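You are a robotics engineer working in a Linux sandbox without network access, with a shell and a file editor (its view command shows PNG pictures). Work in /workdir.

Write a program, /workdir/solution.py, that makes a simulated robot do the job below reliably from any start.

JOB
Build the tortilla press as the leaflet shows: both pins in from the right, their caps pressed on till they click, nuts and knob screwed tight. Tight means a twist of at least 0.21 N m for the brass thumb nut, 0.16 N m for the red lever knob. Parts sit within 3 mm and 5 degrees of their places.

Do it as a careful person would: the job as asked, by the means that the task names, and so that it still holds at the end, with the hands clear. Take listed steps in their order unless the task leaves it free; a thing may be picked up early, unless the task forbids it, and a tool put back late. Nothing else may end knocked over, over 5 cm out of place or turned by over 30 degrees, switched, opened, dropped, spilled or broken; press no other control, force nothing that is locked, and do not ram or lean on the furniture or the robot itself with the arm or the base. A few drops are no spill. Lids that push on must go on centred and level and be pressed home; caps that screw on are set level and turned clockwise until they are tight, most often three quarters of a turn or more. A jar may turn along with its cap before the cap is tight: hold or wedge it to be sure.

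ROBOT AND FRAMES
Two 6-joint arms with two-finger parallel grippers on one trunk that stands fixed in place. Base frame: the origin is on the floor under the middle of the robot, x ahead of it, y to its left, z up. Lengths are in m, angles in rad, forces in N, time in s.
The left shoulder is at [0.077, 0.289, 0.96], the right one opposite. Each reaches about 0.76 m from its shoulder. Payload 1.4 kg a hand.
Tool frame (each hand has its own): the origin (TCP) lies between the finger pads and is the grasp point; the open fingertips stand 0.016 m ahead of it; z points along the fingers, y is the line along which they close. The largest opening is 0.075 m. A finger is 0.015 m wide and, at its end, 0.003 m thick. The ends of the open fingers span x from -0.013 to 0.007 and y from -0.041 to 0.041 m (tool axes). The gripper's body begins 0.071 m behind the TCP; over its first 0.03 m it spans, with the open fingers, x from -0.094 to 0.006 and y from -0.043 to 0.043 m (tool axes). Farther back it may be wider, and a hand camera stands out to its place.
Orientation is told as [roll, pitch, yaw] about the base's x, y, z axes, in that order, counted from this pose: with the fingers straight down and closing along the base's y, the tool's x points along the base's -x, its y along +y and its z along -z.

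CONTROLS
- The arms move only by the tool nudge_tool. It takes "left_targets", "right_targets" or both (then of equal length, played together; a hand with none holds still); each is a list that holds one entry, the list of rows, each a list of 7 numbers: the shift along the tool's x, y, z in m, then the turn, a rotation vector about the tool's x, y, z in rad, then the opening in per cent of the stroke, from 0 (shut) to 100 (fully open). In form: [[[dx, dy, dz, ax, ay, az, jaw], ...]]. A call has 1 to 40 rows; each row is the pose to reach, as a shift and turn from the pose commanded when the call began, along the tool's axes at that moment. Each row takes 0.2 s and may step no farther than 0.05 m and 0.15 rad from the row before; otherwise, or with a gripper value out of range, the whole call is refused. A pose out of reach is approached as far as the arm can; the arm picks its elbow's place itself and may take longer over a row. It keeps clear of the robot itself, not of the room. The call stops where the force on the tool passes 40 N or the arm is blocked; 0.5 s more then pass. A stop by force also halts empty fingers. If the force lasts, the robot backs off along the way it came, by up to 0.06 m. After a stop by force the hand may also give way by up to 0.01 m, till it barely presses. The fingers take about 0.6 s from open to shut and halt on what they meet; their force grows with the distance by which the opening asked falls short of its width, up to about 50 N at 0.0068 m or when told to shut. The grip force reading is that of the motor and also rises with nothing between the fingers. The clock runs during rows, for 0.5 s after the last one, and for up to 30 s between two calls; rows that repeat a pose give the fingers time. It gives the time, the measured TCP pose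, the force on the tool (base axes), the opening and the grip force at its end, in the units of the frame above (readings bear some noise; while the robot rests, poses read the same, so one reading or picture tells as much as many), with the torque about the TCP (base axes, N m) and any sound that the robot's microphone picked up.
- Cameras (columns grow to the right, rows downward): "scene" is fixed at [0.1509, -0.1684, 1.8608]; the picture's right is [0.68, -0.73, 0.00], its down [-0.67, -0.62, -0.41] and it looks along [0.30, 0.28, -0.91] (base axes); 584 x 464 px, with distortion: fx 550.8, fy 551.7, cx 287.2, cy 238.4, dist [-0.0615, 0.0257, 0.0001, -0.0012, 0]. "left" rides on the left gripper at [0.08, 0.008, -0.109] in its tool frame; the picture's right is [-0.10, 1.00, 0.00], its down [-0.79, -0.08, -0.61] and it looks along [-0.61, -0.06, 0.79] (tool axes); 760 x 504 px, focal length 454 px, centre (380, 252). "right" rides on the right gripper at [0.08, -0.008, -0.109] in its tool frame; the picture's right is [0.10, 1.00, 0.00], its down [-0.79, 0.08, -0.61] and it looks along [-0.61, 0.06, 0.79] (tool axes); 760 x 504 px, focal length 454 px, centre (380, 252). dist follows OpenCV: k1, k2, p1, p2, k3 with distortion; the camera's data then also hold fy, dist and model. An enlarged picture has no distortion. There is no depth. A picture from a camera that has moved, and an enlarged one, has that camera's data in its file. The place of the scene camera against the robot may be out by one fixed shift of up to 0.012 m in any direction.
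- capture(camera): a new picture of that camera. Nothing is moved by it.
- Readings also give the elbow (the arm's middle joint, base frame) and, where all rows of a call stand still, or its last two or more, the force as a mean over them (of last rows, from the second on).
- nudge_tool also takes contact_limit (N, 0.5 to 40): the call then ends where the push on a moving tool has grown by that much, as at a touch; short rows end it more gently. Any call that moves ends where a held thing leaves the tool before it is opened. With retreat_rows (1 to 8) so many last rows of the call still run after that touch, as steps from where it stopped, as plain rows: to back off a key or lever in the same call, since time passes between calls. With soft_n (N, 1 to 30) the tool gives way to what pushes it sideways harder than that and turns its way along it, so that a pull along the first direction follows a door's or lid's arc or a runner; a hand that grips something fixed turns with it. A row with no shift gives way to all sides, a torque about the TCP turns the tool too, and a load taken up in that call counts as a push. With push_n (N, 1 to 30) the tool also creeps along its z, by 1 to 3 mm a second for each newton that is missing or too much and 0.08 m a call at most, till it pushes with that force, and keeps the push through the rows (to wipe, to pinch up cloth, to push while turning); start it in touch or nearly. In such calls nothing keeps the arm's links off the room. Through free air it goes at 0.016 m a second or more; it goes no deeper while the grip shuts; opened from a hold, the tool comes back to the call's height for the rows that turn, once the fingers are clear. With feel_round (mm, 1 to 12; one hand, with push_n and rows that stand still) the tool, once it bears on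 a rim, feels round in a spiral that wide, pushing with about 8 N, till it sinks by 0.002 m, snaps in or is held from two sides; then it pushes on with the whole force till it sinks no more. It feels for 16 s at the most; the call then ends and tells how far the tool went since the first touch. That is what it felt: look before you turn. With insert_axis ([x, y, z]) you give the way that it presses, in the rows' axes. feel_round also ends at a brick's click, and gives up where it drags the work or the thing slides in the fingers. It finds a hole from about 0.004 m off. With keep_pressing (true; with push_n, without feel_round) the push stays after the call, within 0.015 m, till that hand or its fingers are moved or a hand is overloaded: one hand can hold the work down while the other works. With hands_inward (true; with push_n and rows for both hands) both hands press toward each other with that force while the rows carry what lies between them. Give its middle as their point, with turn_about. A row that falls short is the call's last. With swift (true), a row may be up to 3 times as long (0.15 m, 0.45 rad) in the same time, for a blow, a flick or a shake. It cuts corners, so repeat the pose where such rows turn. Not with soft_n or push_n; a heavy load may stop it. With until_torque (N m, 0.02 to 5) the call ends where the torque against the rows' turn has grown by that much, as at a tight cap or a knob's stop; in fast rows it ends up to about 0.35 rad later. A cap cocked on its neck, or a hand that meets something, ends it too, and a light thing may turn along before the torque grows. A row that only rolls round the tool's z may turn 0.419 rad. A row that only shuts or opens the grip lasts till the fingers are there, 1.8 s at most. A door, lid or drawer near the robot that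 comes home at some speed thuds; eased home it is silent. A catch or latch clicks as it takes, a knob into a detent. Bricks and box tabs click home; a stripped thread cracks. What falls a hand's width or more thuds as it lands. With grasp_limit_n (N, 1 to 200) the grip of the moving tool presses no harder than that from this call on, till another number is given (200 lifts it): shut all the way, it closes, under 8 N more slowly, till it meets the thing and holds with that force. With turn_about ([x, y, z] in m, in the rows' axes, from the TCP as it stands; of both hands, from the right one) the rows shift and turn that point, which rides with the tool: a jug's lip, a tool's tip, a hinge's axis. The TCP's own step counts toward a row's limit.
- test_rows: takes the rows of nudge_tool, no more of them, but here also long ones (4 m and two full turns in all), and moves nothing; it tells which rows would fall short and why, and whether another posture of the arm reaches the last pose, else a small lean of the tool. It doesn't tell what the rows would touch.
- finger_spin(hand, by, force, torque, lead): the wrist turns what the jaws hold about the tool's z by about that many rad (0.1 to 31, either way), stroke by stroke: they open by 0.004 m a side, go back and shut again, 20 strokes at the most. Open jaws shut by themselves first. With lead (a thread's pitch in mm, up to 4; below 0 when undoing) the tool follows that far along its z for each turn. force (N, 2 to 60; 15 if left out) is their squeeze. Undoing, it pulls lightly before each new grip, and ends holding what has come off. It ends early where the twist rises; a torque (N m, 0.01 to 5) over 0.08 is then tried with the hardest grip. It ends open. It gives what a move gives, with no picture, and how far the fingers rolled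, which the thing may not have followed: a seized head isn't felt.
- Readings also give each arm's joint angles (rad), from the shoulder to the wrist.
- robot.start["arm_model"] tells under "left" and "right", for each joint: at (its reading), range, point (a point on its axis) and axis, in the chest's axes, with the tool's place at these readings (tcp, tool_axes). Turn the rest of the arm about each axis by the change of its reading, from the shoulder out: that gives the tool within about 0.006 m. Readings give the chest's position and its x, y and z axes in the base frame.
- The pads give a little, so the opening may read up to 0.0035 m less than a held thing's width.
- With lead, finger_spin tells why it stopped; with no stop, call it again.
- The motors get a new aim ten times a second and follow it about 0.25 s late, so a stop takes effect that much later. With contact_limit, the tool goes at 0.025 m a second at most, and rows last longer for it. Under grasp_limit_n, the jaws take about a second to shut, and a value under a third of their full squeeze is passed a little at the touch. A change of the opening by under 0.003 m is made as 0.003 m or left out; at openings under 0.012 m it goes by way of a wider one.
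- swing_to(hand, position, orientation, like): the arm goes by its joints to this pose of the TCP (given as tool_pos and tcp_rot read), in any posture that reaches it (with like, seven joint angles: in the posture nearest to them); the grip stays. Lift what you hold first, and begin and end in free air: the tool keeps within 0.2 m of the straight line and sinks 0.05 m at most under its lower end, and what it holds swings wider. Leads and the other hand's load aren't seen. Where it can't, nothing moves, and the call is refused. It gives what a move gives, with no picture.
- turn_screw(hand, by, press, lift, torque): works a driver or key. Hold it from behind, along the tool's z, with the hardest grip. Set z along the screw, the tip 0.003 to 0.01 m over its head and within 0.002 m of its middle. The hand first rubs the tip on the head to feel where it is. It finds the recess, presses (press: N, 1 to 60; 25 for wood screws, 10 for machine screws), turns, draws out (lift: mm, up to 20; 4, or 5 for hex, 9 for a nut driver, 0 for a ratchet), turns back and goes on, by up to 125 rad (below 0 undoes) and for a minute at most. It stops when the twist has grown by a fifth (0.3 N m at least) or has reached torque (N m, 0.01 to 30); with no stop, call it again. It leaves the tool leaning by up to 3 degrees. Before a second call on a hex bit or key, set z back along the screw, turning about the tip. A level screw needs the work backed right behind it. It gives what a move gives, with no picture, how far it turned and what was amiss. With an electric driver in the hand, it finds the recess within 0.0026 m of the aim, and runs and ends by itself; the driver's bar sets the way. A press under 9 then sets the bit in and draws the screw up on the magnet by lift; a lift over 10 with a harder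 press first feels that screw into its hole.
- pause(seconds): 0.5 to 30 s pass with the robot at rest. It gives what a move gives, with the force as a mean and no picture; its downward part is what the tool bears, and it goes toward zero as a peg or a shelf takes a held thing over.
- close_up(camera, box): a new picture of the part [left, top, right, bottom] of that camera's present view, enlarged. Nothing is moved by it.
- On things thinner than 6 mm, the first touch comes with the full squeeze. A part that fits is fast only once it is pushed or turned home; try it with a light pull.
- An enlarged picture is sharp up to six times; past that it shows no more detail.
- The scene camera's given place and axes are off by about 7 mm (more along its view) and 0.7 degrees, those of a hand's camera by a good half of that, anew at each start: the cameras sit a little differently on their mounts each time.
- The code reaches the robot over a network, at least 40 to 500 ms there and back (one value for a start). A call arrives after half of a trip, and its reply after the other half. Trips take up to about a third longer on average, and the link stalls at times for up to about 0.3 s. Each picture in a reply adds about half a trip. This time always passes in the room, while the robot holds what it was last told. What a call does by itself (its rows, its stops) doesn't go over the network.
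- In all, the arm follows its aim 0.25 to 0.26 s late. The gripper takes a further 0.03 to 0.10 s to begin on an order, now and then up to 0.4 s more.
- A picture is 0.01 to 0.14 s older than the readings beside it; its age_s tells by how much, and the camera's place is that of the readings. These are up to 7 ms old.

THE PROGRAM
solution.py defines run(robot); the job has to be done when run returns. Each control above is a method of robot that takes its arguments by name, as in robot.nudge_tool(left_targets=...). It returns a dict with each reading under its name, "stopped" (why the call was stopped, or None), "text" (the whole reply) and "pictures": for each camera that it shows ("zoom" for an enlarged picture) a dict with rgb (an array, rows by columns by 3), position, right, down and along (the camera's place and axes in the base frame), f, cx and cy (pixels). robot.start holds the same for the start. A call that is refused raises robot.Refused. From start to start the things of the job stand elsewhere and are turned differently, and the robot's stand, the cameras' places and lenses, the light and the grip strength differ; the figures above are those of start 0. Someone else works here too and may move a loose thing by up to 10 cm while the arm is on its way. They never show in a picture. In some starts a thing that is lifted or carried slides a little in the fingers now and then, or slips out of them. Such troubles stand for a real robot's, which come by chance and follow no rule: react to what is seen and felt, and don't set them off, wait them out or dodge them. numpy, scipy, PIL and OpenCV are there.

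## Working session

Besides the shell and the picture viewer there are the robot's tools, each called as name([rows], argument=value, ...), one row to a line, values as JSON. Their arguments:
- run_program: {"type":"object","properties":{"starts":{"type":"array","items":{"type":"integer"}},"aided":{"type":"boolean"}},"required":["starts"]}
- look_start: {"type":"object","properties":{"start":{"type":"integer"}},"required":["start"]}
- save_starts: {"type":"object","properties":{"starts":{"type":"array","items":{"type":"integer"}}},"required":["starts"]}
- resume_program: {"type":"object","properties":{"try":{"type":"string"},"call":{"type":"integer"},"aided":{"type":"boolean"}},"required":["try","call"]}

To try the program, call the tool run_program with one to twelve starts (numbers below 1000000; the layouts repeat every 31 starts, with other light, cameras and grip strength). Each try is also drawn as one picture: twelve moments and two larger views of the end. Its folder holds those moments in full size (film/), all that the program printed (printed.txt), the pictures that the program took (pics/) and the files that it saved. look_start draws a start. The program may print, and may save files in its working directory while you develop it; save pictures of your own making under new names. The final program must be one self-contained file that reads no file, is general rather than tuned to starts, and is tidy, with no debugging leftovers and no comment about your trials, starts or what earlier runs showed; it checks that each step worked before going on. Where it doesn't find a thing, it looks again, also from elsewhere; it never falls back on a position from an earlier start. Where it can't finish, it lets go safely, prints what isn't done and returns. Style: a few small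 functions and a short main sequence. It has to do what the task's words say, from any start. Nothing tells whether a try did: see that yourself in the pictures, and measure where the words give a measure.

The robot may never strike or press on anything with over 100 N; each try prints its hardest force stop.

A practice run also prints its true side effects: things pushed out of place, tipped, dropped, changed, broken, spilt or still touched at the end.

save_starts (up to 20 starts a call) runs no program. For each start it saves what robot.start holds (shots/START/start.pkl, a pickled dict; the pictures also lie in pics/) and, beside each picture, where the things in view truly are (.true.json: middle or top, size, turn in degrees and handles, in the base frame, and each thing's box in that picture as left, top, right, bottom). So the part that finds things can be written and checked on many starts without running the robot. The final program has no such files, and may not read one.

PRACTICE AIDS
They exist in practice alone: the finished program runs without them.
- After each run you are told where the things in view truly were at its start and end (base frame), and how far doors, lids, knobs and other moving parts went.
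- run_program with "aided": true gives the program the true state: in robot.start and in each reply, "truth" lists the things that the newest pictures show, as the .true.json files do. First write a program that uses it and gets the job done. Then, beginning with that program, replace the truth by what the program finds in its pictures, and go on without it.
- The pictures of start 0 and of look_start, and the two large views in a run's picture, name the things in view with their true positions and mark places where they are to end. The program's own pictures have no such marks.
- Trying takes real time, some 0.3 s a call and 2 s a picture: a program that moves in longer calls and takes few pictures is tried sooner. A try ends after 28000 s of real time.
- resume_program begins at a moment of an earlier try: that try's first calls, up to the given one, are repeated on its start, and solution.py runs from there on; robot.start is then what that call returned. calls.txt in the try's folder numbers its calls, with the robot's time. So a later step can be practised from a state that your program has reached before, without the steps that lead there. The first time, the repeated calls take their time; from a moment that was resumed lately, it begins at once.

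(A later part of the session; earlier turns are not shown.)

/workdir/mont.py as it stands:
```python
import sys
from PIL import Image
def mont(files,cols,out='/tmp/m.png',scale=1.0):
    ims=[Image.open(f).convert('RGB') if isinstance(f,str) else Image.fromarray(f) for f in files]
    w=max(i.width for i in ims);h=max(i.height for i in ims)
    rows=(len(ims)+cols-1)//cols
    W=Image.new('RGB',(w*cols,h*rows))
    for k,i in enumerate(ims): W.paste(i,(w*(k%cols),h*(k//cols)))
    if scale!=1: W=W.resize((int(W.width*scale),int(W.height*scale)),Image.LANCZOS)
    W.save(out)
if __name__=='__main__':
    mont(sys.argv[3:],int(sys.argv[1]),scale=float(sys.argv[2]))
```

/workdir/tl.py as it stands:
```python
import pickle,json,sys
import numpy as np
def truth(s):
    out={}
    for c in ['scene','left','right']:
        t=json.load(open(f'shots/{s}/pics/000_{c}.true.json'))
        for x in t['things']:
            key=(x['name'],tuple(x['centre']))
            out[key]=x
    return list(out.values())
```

View /tmp/m.png

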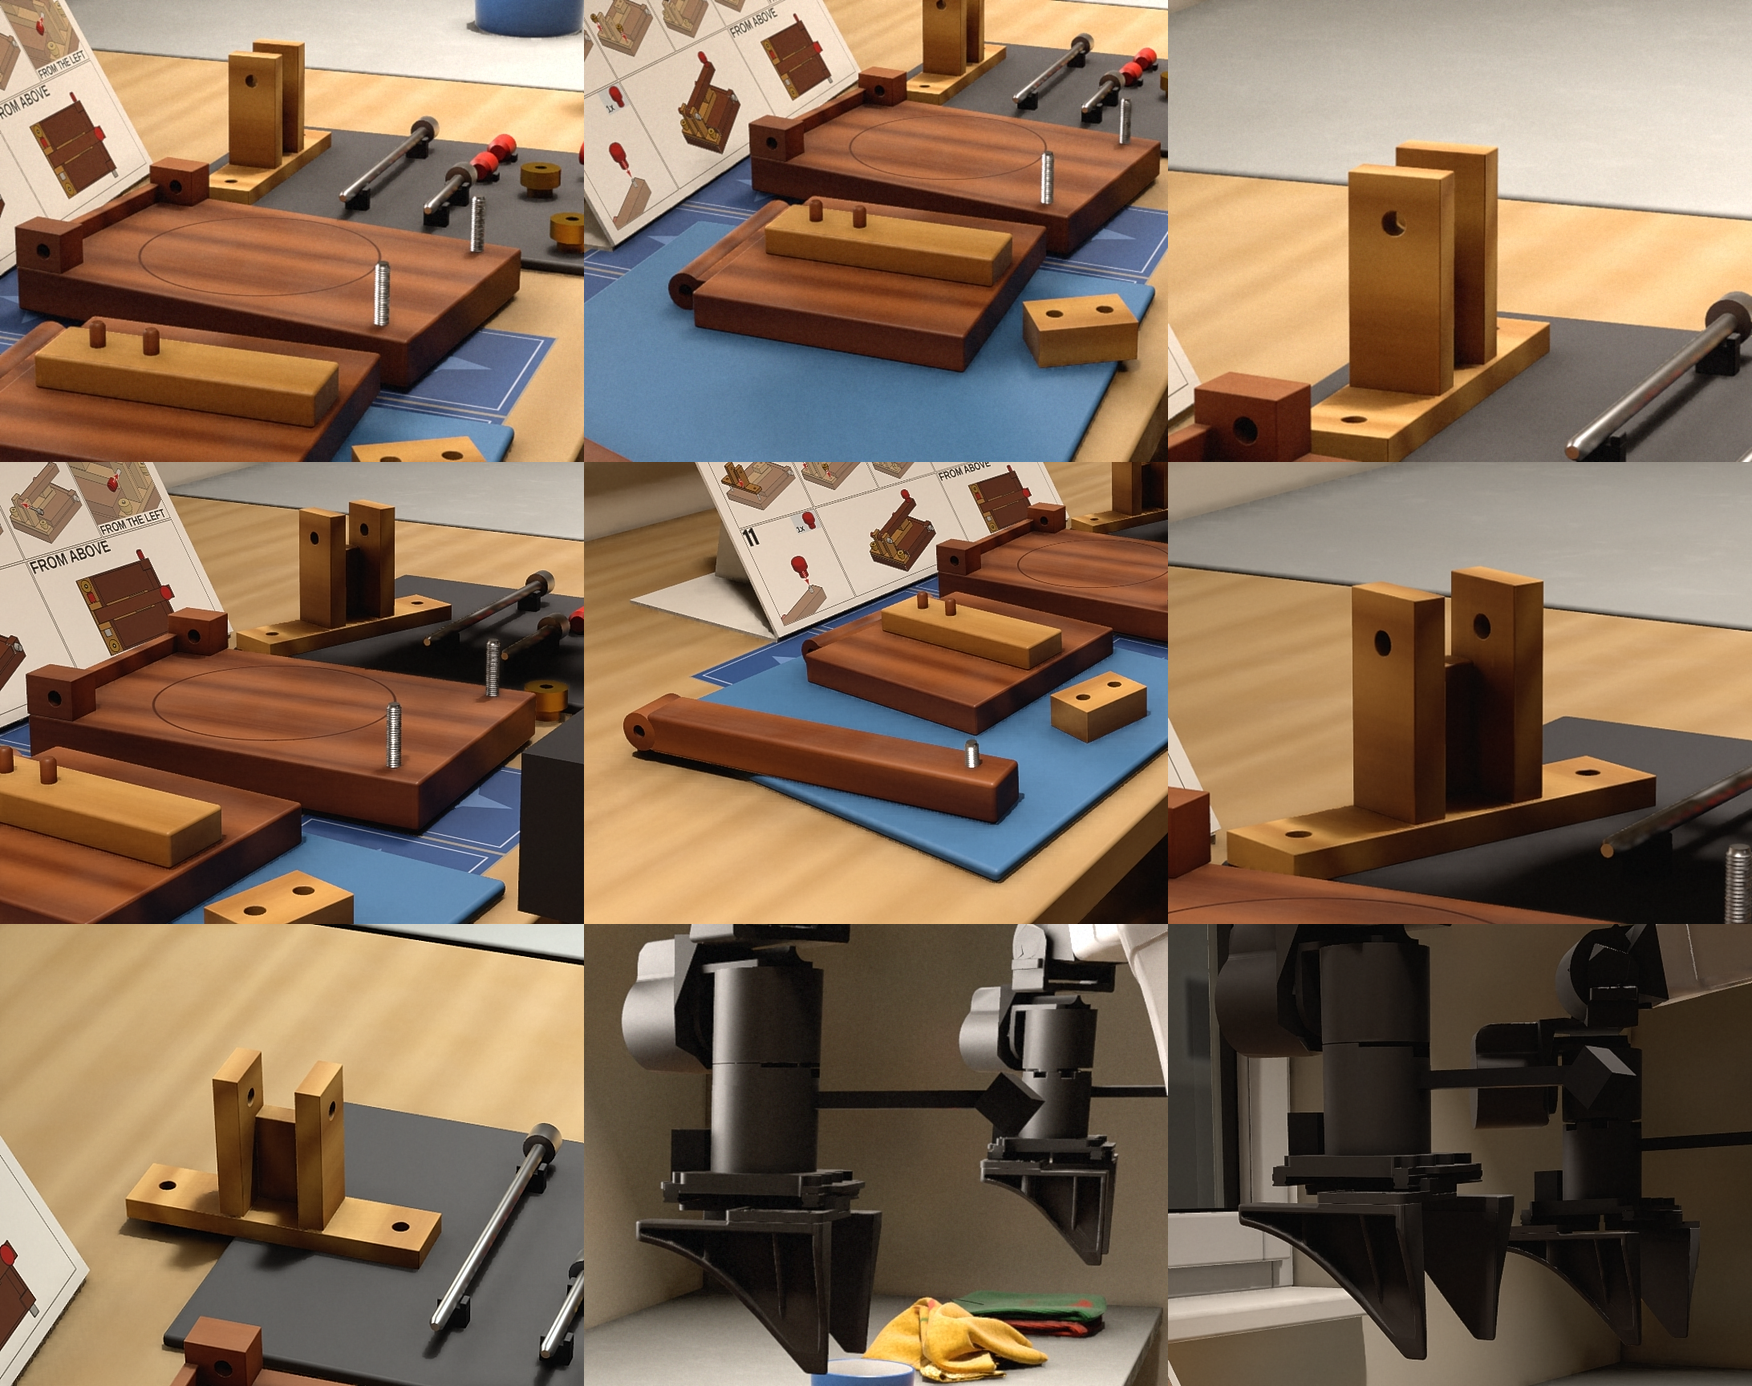

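```bash
cd /workdir; mkdir -p src; cat > src/a_geom.py <<'E'
import cv2
import numpy as np
from scipy.spatial.transform import Rotation

X, Y, Z = np.eye(3)
MM, DEG = 0.001, np.pi / 180
TABLE = 0.74
SIDES = ("left", "right")


# ---------------------------------------------------------------- poses

def unit(v):
    return v / np.maximum(np.linalg.norm(v, axis=-1, keepdims=True), 1e-12)


def pose(shift=(0, 0, 0), turn=(0, 0, 0)):
    T = np.eye(4)
    T[:3, :3] = cv2.Rodrigues(np.array(turn, float))[0]
    T[:3, 3] = shift
    return T


def frame(origin, y, z):
    """The pose at origin with this z axis and, as nearly as may be, this y axis."""
    T = pose(origin)
    z = unit(np.array(z, float))
    x = unit(np.cross(y, z))
    T[:3, :3] = np.c_[x, np.cross(z, x), z]
    return T


def inv(T):
    return np.linalg.inv(T)


def place(T, points):
    return np.asarray(points) @ T[:3, :3].T + T[:3, 3]


def turn_of(T):
    return Rotation.from_matrix(T[:3, :3]).as_rotvec()


def twist(T):
    return np.r_[T[:3, 3], turn_of(T)]


def shifted(T, by):
    return pose(by) @ T


def turned(T, turn, about):
    return pose(about) @ pose(turn=turn) @ pose(-np.asarray(about)) @ T


def between(A, B, s):
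    d = twist(inv(A) @ B) * s
    return A @ pose(d[:3], d[3:])


def heading(T):
    return np.arctan2(T[1, 0], T[0, 0])


def wrap(angle):
    return (angle + np.pi) % (2 * np.pi) - np.pi

E
cat > src/b_kin.py <<'E'

# ---------------------------------------------------------------- arm kinematics
# Joint angles count from the posture with the upper arm upright and the tool straight down.

POINTS = np.array([[0, 0, 0], [.02, 0, 0], [.02, 0, .264], [.265, 0, .324], [.265, 0, .25], [.265, 0, .2147]])
AXES = np.array([Z, Y, Y, Y, X, Z])
TOOL = frame([.221, 0, .0837], Y, -Z)
WRIST = place(inv(TOOL), POINTS[4])
REST = np.array([0, 0, 1, 1, 1, 0]) * np.pi / 2
SIGNS = {"left": np.array([-1, 1, 1, 1, 1, 1]), "right": np.array([1, 1, 1, 1, -1, -1])}
LIMITS = np.array([[-2.583, 3.019], [-1.536, 2.059], [.035, 3.054], [-1.536, 1.536], [.035, 3.107], [-2.059, 2.059]])
SHOULDER = {"left": np.array([.06, .3, .96]), "right": np.array([.06, -.3, .96])}


def links(side, q):
    """The motion of each of the six links away from the rest posture."""
    T, out = pose(SHOULDER[side]), []
    for point, axis, angle in zip(POINTS, AXES, q):
        step = pose(turn=axis * angle)
        step[:3, 3] = point - step[:3, :3] @ point
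        T = T @ step
        out.append(T)
    return out


def tool_pose(side, q):
    return links(side, q)[5] @ TOOL


def jacobian(side, q):
    """Shift of the TCP and turn of the tool, in base axes, for each joint."""
    chain = links(side, q)
    tcp = (chain[5] @ TOOL)[:3, 3]
    axes = np.array([T[:3, :3] @ a for T, a in zip(chain, AXES)])
    points = np.array([place(T, p) for T, p in zip(chain, POINTS)])
    return np.r_[np.cross(axes, tcp - points).T, axes.T]


def joints_for(side, T):
    """The elbow-up joint angles for a tool pose, and how far they stay from their limits."""
    w = place(T, WRIST) - SHOULDER[side]
    q1 = np.arctan2(w[1], w[0])
    R = pose(turn=-q1 * Z)[:3, :3] @ T[:3, :3] @ TOOL[:3, :3].T
    pitch, q5, q6 = np.arctan2(R[0, 2], R[2, 2]), -np.arcsin(R[1, 2]), np.arctan2(R[1, 0], R[1, 1])
    r, h = np.hypot(w[0], w[1]) - .02 + .074 * np.sin(pitch), w[2] + .074 * np.cos(pitch)
    upper, fore, span = .264, np.hypot(.245, .06), np.hypot(r, h)
    cos_elbow = (span ** 2 - upper ** 2 - fore ** 2) / (2 * upper * fore)
    bend = np.arccos(np.clip(cos_elbow, -1, 1))
    q2 = np.arctan2(r, h) - np.arctan2(fore * np.sin(bend), upper + fore * np.cos(bend))
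    q3 = bend - np.arctan2(.245, .06)
    q = np.array([q1, q2, q3, wrap(pitch - q2 - q3), q5, q6])
    read = q * SIGNS[side] + REST
    room = min((read - LIMITS[:, 0]).min(), (LIMITS[:, 1] - read).min())
    return q, min(room, bend - .25) if cos_elbow < 1 else -cos_elbow


def read_joints(reply, side):
    return (np.delete(reply[side + "_joint angles"], 2) - REST) * SIGNS[side]


def read_pose(reply, side):
    T = pose(reply[side + "_tool_pos"])
    T[:3, :3] = Rotation.from_euler("xyz", reply[side + "_tcp_rot"]).as_matrix() @ TOOL[:3, :3]
    return T

E
cat > lib.py <<'E'
import glob
for _f in sorted(glob.glob('/workdir/src/*.py')):
    exec(compile(open(_f).read(),_f,'exec'))
np.set_printoptions(precision=4,suppress=True,linewidth=170)
E
python3 - <<'E'
from lib import *
import pickle
for s in (0,4):
    d=pickle.load(open(f'shots/{s}/start.pkl','rb'))
    for side in SIDES:
        q=read_joints(d,side);T=read_pose(d,side)
        print(twist(inv(T)@tool_pose(side,q)),joints_for(side,T)[0]-q)
        c=d['pictures'][side];C=np.eye(4);C[:3,:3]=np.c_[c['right'],c['down'],c['along']];C[:3,3]=c['position']
        print('  cam',twist(inv(T)@C))
for _ in range(3):
    q=np.random.uniform(-.8,.8,6);print(joints_for('left',tool_pose('left',q))[0]-q)
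# reach: min forward tilt as function of radial distance, for J6 in 0,90,-90
for z in (.76,.79,.83,.88):
  print('z',z)
  for q6 in (0,60,105):
    out=[]
    for r in np.arange(.40,.76,.03):
        best=None
        for t in range(0,91,2):
            T=pose(SHOULDER['right']*[1,1,0]+[r,0,z],-Y*t*DEG)@pose(turn=Z*q6*DEG)@frame([0,0,0],Y,-Z)
            if joints_for('right',T)[1]>.12: best=t;break
        out.append('%.2f:%s'%(r,best))
    print('  yaw',q6,' '.join(out))
E
```

```text
[ 0.0004 -0.0003  0.0001  0.0007  0.0005  0.002 ] [ 0.0011  0.0005 -0.0012  0.0006  0.0008  0.0009]
  cam [ 0.0805  0.0091 -0.1087 -0.496  -0.5461  1.6006]
[ 0.0004 -0.     -0.0002 -0.0015 -0.0003  0.002 ] [ 0.0018  0.0005  0.0001 -0.0012 -0.0014  0.0002]
  cam [ 0.0796 -0.0072 -0.1094 -0.5346 -0.4826  1.4156]
[-0.0006  0.0003  0.0002 -0.0007 -0.0011 -0.001 ] [ 0.     -0.0014  0.0011  0.0016 -0.     -0.001 ]
  cam [ 0.0794  0.0091 -0.1086 -0.4978 -0.5468  1.6014]
[-0.0003 -0.0001  0.0002 -0.0009 -0.001   0.001 ] [ 0.0009  0.0006 -0.0012  0.0019 -0.0003  0.0001]
  cam [ 0.0796 -0.0078 -0.1096 -0.5359 -0.4839  1.4163]
[ 0.  0. -0.  0. -0. -0.]
[ 0. -0.  0. -0. -0. -0.]
[ 0.  0. -0.  0.  0. -0.]
z 0.76
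  yaw 0 0.40:0 0.43:0 0.46:0 0.49:2 0.52:10 0.55:18 0.58:24 0.61:32 0.64:38 0.67:48 0.70:56 0.73:70
  yaw 60 0.40:0 0.43:0 0.46:0 0.49:0 0.52:6 0.55:12 0.58:20 0.61:26 0.64:34 0.67:42 0.70:52 0.73:66
  yaw 105 0.40:0 0.43:0 0.46:0 0.49:0 0.52:0 0.55:4 0.58:12 0.61:18 0.64:26 0.67:36 0.70:46 0.73:60
z 0.79
  yaw 0 0.40:0 0.43:0 0.46:0 0.49:4 0.52:10 0.55:18 0.58:24 0.61:32 0.64:40 0.67:48 0.70:56 0.73:68
  yaw 60 0.40:0 0.43:0 0.46:0 0.49:0 0.52:6 0.55:14 0.58:20 0.61:28 0.64:34 0.67:42 0.70:52 0.73:64
  yaw 105 0.40:0 0.43:0 0.46:0 0.49:0 0.52:0 0.55:6 0.58:12 0.61:20 0.64:28 0.67:36 0.70:44 0.73:58
z 0.83
  yaw 0 0.40:0 0.43:0 0.46:0 0.49:6 0.52:12 0.55:20 0.58:26 0.61:34 0.64:40 0.67:48 0.70:56 0.73:68
  yaw 60 0.40:0 0.43:0 0.46:0 0.49:0 0.52:8 0.55:14 0.58:22 0.61:28 0.64:36 0.67:44 0.70:52 0.73:64
  yaw 105 0.40:0 0.43:0 0.46:0 0.49:0 0.52:0 0.55:6 0.58:14 0.61:20 0.64:28 0.67:36 0.70:46 0.73:56
z 0.88
  yaw 0 0.40:0 0.43:0 0.46:2 0.49:8 0.52:16 0.55:22 0.58:30 0.61:36 0.64:44 0.67:50 0.70:58 0.73:68
  yaw 60 0.40:0 0.43:0 0.46:0 0.49:4 0.52:10 0.55:18 0.58:24 0.61:32 0.64:38 0.67:46 0.70:54 0.73:64
  yaw 105 0.40:0 0.43:0 0.46:0 0.49:0 0.52:4 0.55:10 0.58:16 0.61:24 0.64:30 0.67:38 0.70:46 0.73:58
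```

```bash
cd /workdir; cat > src/c_shape.py <<'E'

# ---------------------------------------------------------------- shapes, their outlines and what hides them

class Shape:
    """Boxes (low, high, bevel), rods (axis, end, length, radius, bevel) and drawn rings or hole rims
    (axis, middle, radius, facing), all in mm."""

    def __init__(self, boxes=(), rods=(), rings=(), step=4.0):
        self.boxes = [(np.array(lo) * MM, np.array(hi) * MM) for lo, hi, _ in boxes]
        self.rods = [(k, np.array(end) * MM, length * MM, r * MM) for k, end, length, r, _ in rods]
        rows = [row for box in boxes for row in box_edges(*box, step)]
        rows += [row for rod in rods for row in rod_edges(*rod, step)]
        rows += [row for k, mid, r, facing in rings for row in circle(k, mid, r, facing, step, flat=True)]
        self.at, self.along, self.n1, self.n2, self.bevel, self.kind = (np.concatenate(c) for c in zip(*rows))
        self.at, self.bevel = self.at * MM, self.bevel * MM
        self.skin = self.at + self.bevel[:, None] * np.where(self.kind[:, None] == 0, unit(self.n1 + self.n2), self.n1)

    def outline(self, eye):
        """Points and directions of the edges that face the eye."""
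        view = unit(eye - self.at)
        faces = ((self.n1 * view).sum(1) > .04).astype(int) + ((self.n2 * view).sum(1) > .04)
        across = unit(np.cross(self.along, view))
        out = unit(self.n1 + self.n2)
        rim = across * np.sign((across * out).sum(1))[:, None]
        way = np.where((faces == 2)[:, None], out, rim)
        way = np.where((self.kind == 0)[:, None], way, across * self.kind[:, None])
        keep = np.flatnonzero((faces > 0) | (self.kind != 0))
        return (self.at + way * self.bevel[:, None])[keep], self.along[keep], keep

    def hides(self, points, eye, slack=.0009):
        """Which of the points lie behind this shape."""
        ray = eye - points
        ray = np.where(abs(ray) < 1e-9, 1e-9, ray)
        hidden = np.zeros(len(points), bool)
        for lo, hi in self.boxes:
            a, b = (lo + slack - points) / ray, (hi - slack - points) / ray
            hidden |= np.maximum(np.minimum(a, b).max(1), 0) < np.minimum(np.maximum(a, b).min(1), 1)
        for k, end, length, r in self.rods:
            p, d = np.delete(points - end, k, 1), np.delete(ray, k, 1)
            dd = (d * d).sum(1)
            mid = -(p * d).sum(1) / dd
            half = np.sqrt(np.maximum((r - slack / 2) ** 2 - ((p + d * mid[:, None]) ** 2).sum(1), 0) / dd)
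            a, b = (end[k] + slack - points[:, k]) / ray[:, k], (end[k] + length - slack - points[:, k]) / ray[:, k]
            first = np.maximum(np.maximum(mid - half, np.minimum(a, b)), 0)
            hidden |= first < np.minimum(np.minimum(mid + half, np.maximum(a, b)), 1)
        return hidden

    def distance(self, points):
        """Signed distance of each point from the shape."""
        gaps = [np.maximum(lo - points, points - hi) for lo, hi in self.boxes]
        for k, end, length, r in self.rods:
            p = points - end
            gaps.append(np.c_[np.linalg.norm(np.delete(p, k, 1), axis=1) - r, abs(p[:, k] - length / 2) - length / 2])
        return np.min([np.linalg.norm(np.maximum(g, 0), axis=1) + np.minimum(g.max(1), 0) for g in gaps], axis=0)


def edge_rows(at, along, n1, n2, bevel, kind=0):
    return [at] + [np.broadcast_to(v, at.shape) for v in (along, n1, n2)] + [np.full(len(at), v) for v in (bevel, kind)]


def spread(lo, hi, step):
    n = max(3, int(round((hi - lo) / step)))
    return lo + (np.arange(n) + .5) * (hi - lo) / n


def box_edges(lo, hi, bevel, step):
    ends = np.array([lo, hi], float) + [[bevel], [-bevel]]
    for k in range(3):
        i, j = (k + 1) % 3, (k + 2) % 3
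        for a, b in np.ndindex(2, 2):
            e = np.eye(3)
            at = np.outer(spread(*ends[:, k], step), e[k]) + ends[a, i] * e[i] + ends[b, j] * e[j]
            yield edge_rows(at, e[k], e[i] * (2 * a - 1), e[j] * (2 * b - 1), bevel)


def circle(k, middle, r, facing, step, bevel=0., flat=False):
    e = np.eye(3)
    angle = spread(0, 2 * np.pi, min(step / r, .3))
    radial = np.outer(np.cos(angle), e[(k + 1) % 3]) + np.outer(np.sin(angle), e[(k + 2) % 3])
    at = middle + radial * (r - bevel) - e[k] * facing * bevel
    yield edge_rows(at, np.cross(e[k], radial), e[k] * facing if flat else radial, e[k] * facing, bevel)


def rod_edges(k, end, length, r, bevel, step):
    e = np.eye(3)
    yield from circle(k, np.array(end), r, -1, step, bevel)
    yield from circle(k, end + e[k] * length, r, 1, step, bevel)
    at = end + np.outer(spread(bevel, length - bevel, step / 2), e[k])
    for side in (-1, 1):
        yield edge_rows(at, e[k], e[(k + 1) % 3] * side, e[(k + 2) % 3] * side, r, side)

E
cat > pmodels.py <<'E'
from lib import *
P0=dict(
 b_x0=-120,b_x1=120,b_w=85,b_h=28,b_bev=2,k_x0=92,k_x1=123,k_y=61,k_h=52,k_bev=.5,hole_x=108,hole_z=40,hole_r=4.5,w_x0=118,w_h=42,st_x=-100,st_y=65,st_r=4,st_h=64,c_x=10,c_r=70,
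 p_x0=-90,p_x1=72,p_w=80,p_h=24,p_bev=2,pb_x=82,pb_z=12,pb_r=12,pb_w=60,pb_hr=4.5,r_x0=-85,r_x1=55,r_w=18,r_h=40,r_bev=2,d_x0=5,d_x1=35,d_r=4,d_h=52,
 bl_l=27,bl_w=18,bl_h=22,bl_bev=.5,bl_hx=15,bl_hr=4.5,
 f_l=20,f_w=85,f_h=12,f_bev=.5,f_hy=65,f_hr=4.7,fc_l=17,fc_y0=16,fc_y1=32,fc_h=93,fc_hz=76,fc_hr=4.5,fs_x0=-8,fs_x1=8,fs_h=62,
 l_x0=10,l_x1=250,l_w=15,l_h=13,l_bev=2,l_r=13,l_hr=4.5,ls_x=235,ls_r=4,ls_h=27,
 pin_r=4,head_r=9.5,head_l=16,lp=185,sp=75,cap_r=9,cap_l=22,cap_bev=1.5,
 n_r0=9,n_h0=8,n_r=14,n_h=20,n_hr=4,kn_r0=10,kn_h0=18,kn_r=17,kn_h=43,kn_bev=5)
def models(p,step=4.):
    globals().update(p)
    M={}
    M['base']=Shape([((b_x0,-b_w,0),(b_x1,b_w,b_h),b_bev),((k_x0,k_y,b_h-1),(k_x1,b_w,k_h),k_bev),((k_x0,-b_w,b_h-1),(k_x1,-k_y,k_h),k_bev),((w_x0,-k_y-1,b_h-1),(k_x1,k_y+1,w_h),k_bev)],
        [(2,(st_x,s*st_y,b_h-1),st_h-b_h+1,st_r,1) for s in(-1,1)],
        [(1,(hole_x,y,hole_z),hole_r,f) for y,f in((b_w,1),(-b_w,-1),(k_y,-1),(-k_y,1))]+[(2,(c_x,0,b_h),c_r,1)],step)
    M['plate']=Shape([((p_x0,-p_w,0),(p_x1,p_w,p_h),p_bev),((r_x0,-r_w,p_h-3),(r_x1,r_w,r_h),r_bev)],
        [(1,(pb_x,-pb_w,pb_z),2*pb_w,pb_r,.3)]+[(2,(x,0,r_h-1),d_h-r_h+1,d_r,1) for x in(d_x0,d_x1)],
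        [(1,(pb_x,s*pb_w,pb_z),pb_hr,s) for s in(-1,1)],step)
    M['block']=Shape([((-bl_l,-bl_w,0),(bl_l,bl_w,bl_h),bl_bev)],[],[(2,(s*bl_hx,0,bl_h),bl_hr,1) for s in(-1,1)],step)
    M['fork']=Shape([((-f_l,-f_w,0),(f_l,f_w,f_h),f_bev),((-fc_l,fc_y0,f_h-1),(fc_l,fc_y1,fc_h),f_bev),((-fc_l,-fc_y1,f_h-1),(fc_l,-fc_y0,fc_h),f_bev),((fs_x0,-fc_y0-1,f_h-1),(fs_x1,fc_y0+1,fs_h),f_bev)],[],
        [(2,(0,s*f_hy,f_h),f_hr,1) for s in(-1,1)]+[(1,(0,y,fc_hz),fc_hr,f) for y,f in((fc_y1,1),(-fc_y1,-1),(fc_y0,-1),(-fc_y0,1))],step)
    M['lever']=Shape([((l_x0,-l_w,-l_h),(l_x1,l_w,l_h),l_bev)],[(1,(0,-l_w,0),2*l_w,l_r,.3),(2,(ls_x,0,l_h-1),ls_h-l_h+1,ls_r,1)],[(1,(0,s*l_w,0),l_hr,s) for s in(-1,1)],step)
    for n,L in(('long',lp),('short',sp)):
        M[n]=Shape([],[(1,(0,-head_l,0),head_l,head_r,1),(1,(0,-1,0),L+1,pin_r,1)],[],step)
    M['cap']=Shape([],[(1,(0,0,0),cap_l,cap_r,cap_bev)],[],step)
    M['nut']=Shape([],[(2,(0,0,0),n_h0+1,n_r0,.3),(2,(0,0,n_h0),n_h-n_h0,n_r,.3)],[(2,(0,0,n_h),n_hr,1)],step)
    M['knob']=Shape([],[(2,(0,0,0),kn_h0+1,kn_r0,.3),(2,(0,0,kn_h0),kn_h-kn_h0,kn_r,kn_bev)],[],step)
    return M
NAMES={'press base':'base','pressing plate':'plate','pressure block':'block','lever fork':'fork','press lever':'lever','long pin':'long','short pin':'short','red pin cap':'cap','brass thumb nut':'nut','red lever knob':'knob'}
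def from_truth(t,M):
    n=NAMES[t['name']];S=M[n]
    c=(S.skin.min(0)+S.skin.max(0))/2
    yaw=t['yaw']*DEG;tilt=t['tilt']*DEG
    if n in('base','plate','block','fork','lever'): R=pose(turn=Z*(yaw+np.pi/2))
    elif n in('long','short'): R=pose(turn=Z*yaw)
    elif n=='cap': R=pose(turn=Z*(yaw-np.pi))
    elif n=='nut': R=pose()
    else: R=pose(turn=Z*yaw)@pose(turn=Y*tilt)
    return n,pose(t['centre'])@R@pose(-c)
def campose(c):
    C=np.eye(4);C[:3,:3]=np.c_[c['right'],c['down'],c['along']];C[:3,3]=c['position']
    U,_,V=np.linalg.svd(C[:3,:3]);C[:3,:3]=U@V
    return C
def proj(c,C,P):
    p=place(inv(C),P);return p[:,:2]/p[:,2:]*c['f']+[c['cx'],c['cy']]
def visible(C,things,i):
    S,T=things[i]
    at,al,keep=S.outline(place(inv(T),C[:3,3]))
    W=place(T,at);hid=np.zeros(len(W),bool)
    for S2,T2 in things: hid|=S2.hides(place(inv(T2),W),place(inv(T2),C[:3,3]))
    return W[~hid],al[~hid]@T[:3,:3].T,keep[~hid]
def overlay(c,C,things,scale=1):
    im=cv2.resize(c['rgb'],None,fx=scale,fy=scale,interpolation=cv2.INTER_CUBIC)
    for i in range(len(things)):
        W,_,_=visible(C,things,i)
        for u in (proj(c,C,W)+.5)*scale-.5:
            if np.all(abs(u)<5000): cv2.circle(im,(int(u[0]*16),int(u[1]*16)),16,(0,255,0),-1,cv2.LINE_AA,4)
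    return im
E
python3 - <<'E'
from pmodels import *
import pickle
from mont import mont
M=models(P0,2.5)
ims=[]
for s,tags in((3,['press base','pressing plate']),(4,['press base','pressing plate']),(10,['press lever']),(15,['lever fork'])):
    T,log,st=pickle.load(open(f'runs/004_start{s}/log.pkl','rb'));log=dict(log)
    things=[(M[n],P) for n,P in (from_truth(t,M) for t in T if t['name'] in NAMES)]
    for tag in tags: ims.append(overlay(log[tag],campose(log[tag]),things))
mont(ims,3)
E
```

```text
(no output)
```

View /tmp/m.png

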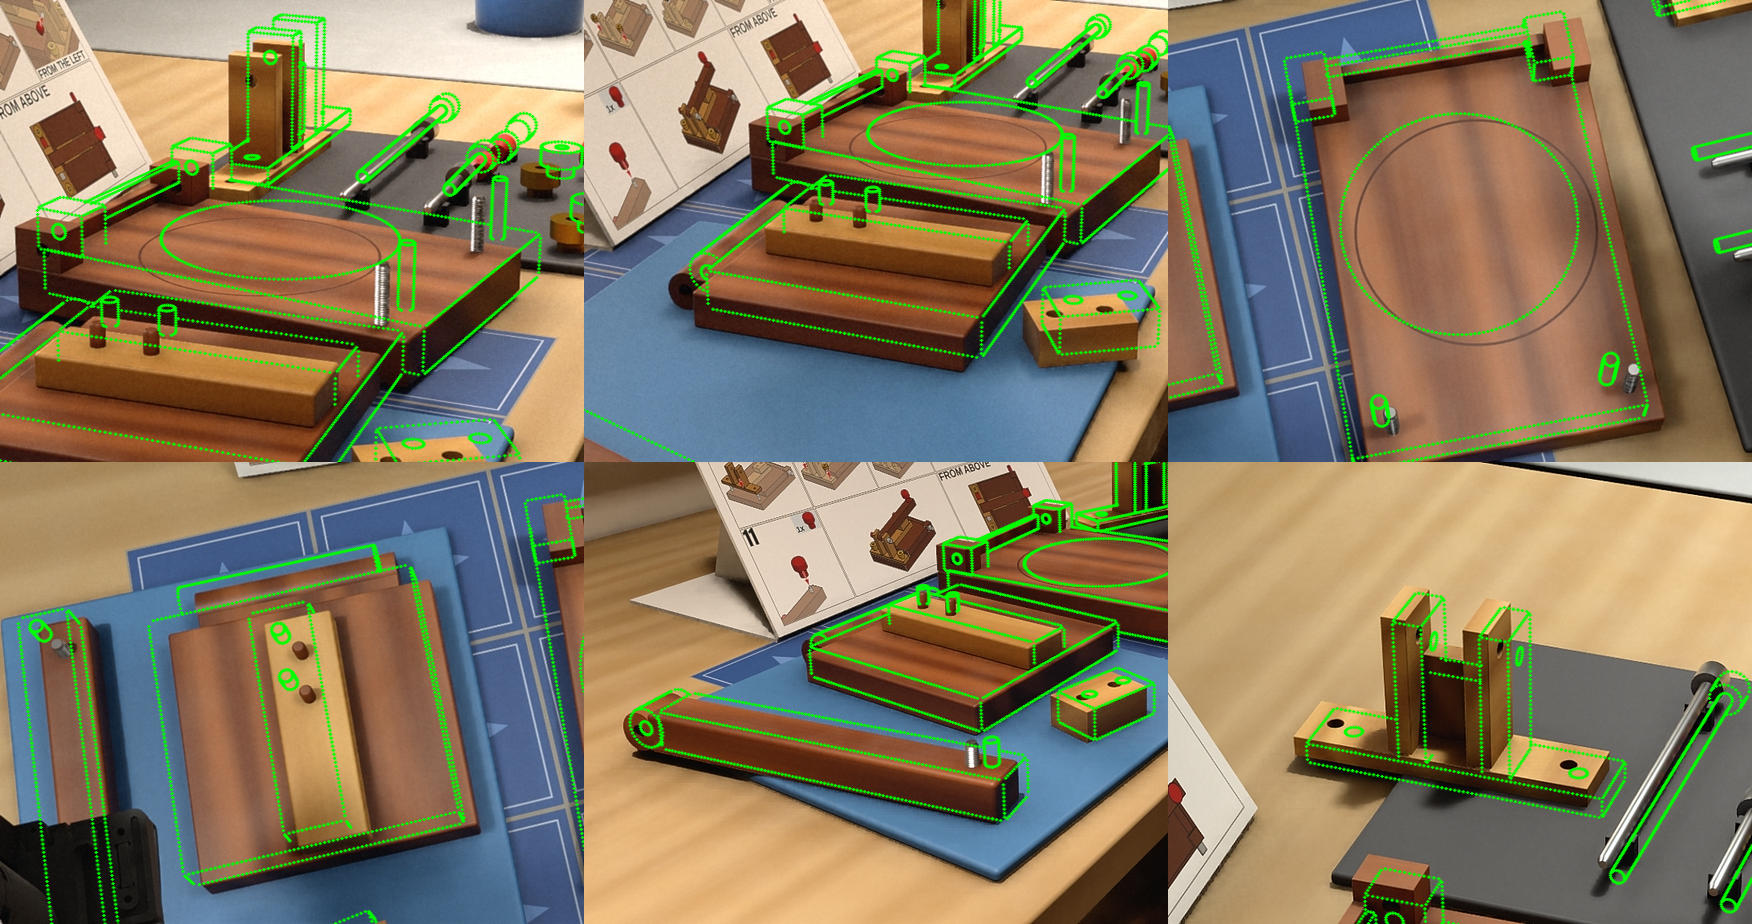

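```bash
cd /workdir; python3 -c "
from tl import *
for s in range(16):
    print([(s,x['centre'],x['size'],x['yaw'],x['tilt'],x['foot_top_z']) for x in truth(s) if x['name']=='press leaflet'],end='')
"
cat > exp_collect.py <<'E'
import pickle
def things_of(t,T):
    if isinstance(t,dict):
        if 'name' in t: T[(t['name'],tuple(t['centre']))]=t
        else:
            for v in t.values(): things_of(v,T)
    elif isinstance(t,list):
        for v in t: things_of(v,T)
    return T
def run(robot):
    s=robot.start; T=things_of(s['truth'],{})
    base=np.array([t['centre'] for t in T.values() if t['name']=='press base'][0])
    rng=np.random.default_rng(int(base[0]*1000))
    cmd={}; log=[]; last={}
    def swing(side,P):
        e=Rotation.from_matrix(P[:3,:3]@TOOL[:3,:3].T).as_euler('xyz')
        r=robot.swing_to(hand=side,position=list(P[:3,3]),orientation=list(e)); cmd[side]=P
        print('swing',side,(twist(inv(P)@read_pose(r,side))*1000).round(1)); return r
    def go(side,P,jaw):
        qa,qb=joints_for(side,cmd[side])[0],joints_for(side,P)[0]
        for n in range(2,38):
            path=[tool_pose(side,qa+(qb-qa)*k/n) for k in range(n+1)]
            d=np.array([twist(inv(a)@b) for a,b in zip(path,path[1:])])
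            if np.linalg.norm(d[:,:3],axis=1).max()<.04 and np.linalg.norm(d[:,3:],axis=1).max()<.13: break
        rows=[list(twist(inv(cmd[side])@p))+[jaw] for p in path[1:]+[P]]
        r=robot.nudge_tool(**{side+'_targets':[rows]}); cmd[side]=P
        print('go',side,n,r['stopped'],(twist(inv(P)@read_pose(r,side))*1000).round(1),r[side+'_contact_force'],r['time']); return r
    def clear(side,P):
        pts=place(P,[[0,0,.016],[.08,0,-.109],[-.094,.04,-.07],[-.094,-.04,-.07]])
        return pts[:,2].min()>.865 and pts[:,0].max()<base[0]+.17 and pts[:,0].min()>.19
    park={sd:pose([.27,.52*g,.97])@frame([0,0,0],Y,-Z) for sd,g in(('left',1),('right',-1))}
    for sd in SIDES: swing(sd,park[sd])
    for side,g in(('left',1),('right',-1)):
        n=0
        while n<26:
            aim=base+[rng.uniform(-.12,.12),g*rng.uniform(-.08,.3),0]
            az=np.arctan2(*(aim-SHOULDER[side])[1::-1])
            R=pose(turn=Z*az)@pose(turn=[rng.uniform(-.5,.5),-rng.uniform(-.2,.9),0])@pose(turn=Z*rng.uniform(-1.8,1.8))@frame([0,0,0],Y,-Z)
            look=R[:3,:3]@unit(np.array([-.3,0,.95]))
            P=pose(aim-look*rng.uniform(.2,.38)-R[:3,:3]@[.08,0,-.109])@R
            q,room=joints_for(side,P)
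            if room<.15 or not clear(side,P): continue
            qa=joints_for(side,cmd[side])[0]
            if not all(clear(side,tool_pose(side,qa+(q-qa)*k/10)) for k in range(1,10)): continue
            n+=1
            r=go(side,P,[100,100,60,30,0][n%5])
            c=robot.capture(camera=side)
            log.append(dict(side=side,cmd=P,q0=qa,reply={k:v for k,v in r.items() if k not in('truth','text','pictures')},pic=c['pictures'][side]))
        swing(side,park[side])
    pickle.dump((list(T.values()),log),open('log.pkl','wb'))
E
cat src/a_geom.py src/b_kin.py exp_collect.py > solution.py
```

```text
[][][][][][][][][][][(10, [0.679, 0.216, 0.873], [0.42, 0.193, 0.265], -90.0, 0, [0.74, 1.005])][][(12, [0.697, 0.056, 0.873], [0.42, 0.193, 0.265], -93.0, 0, [0.74, 1.005])][][][]
```

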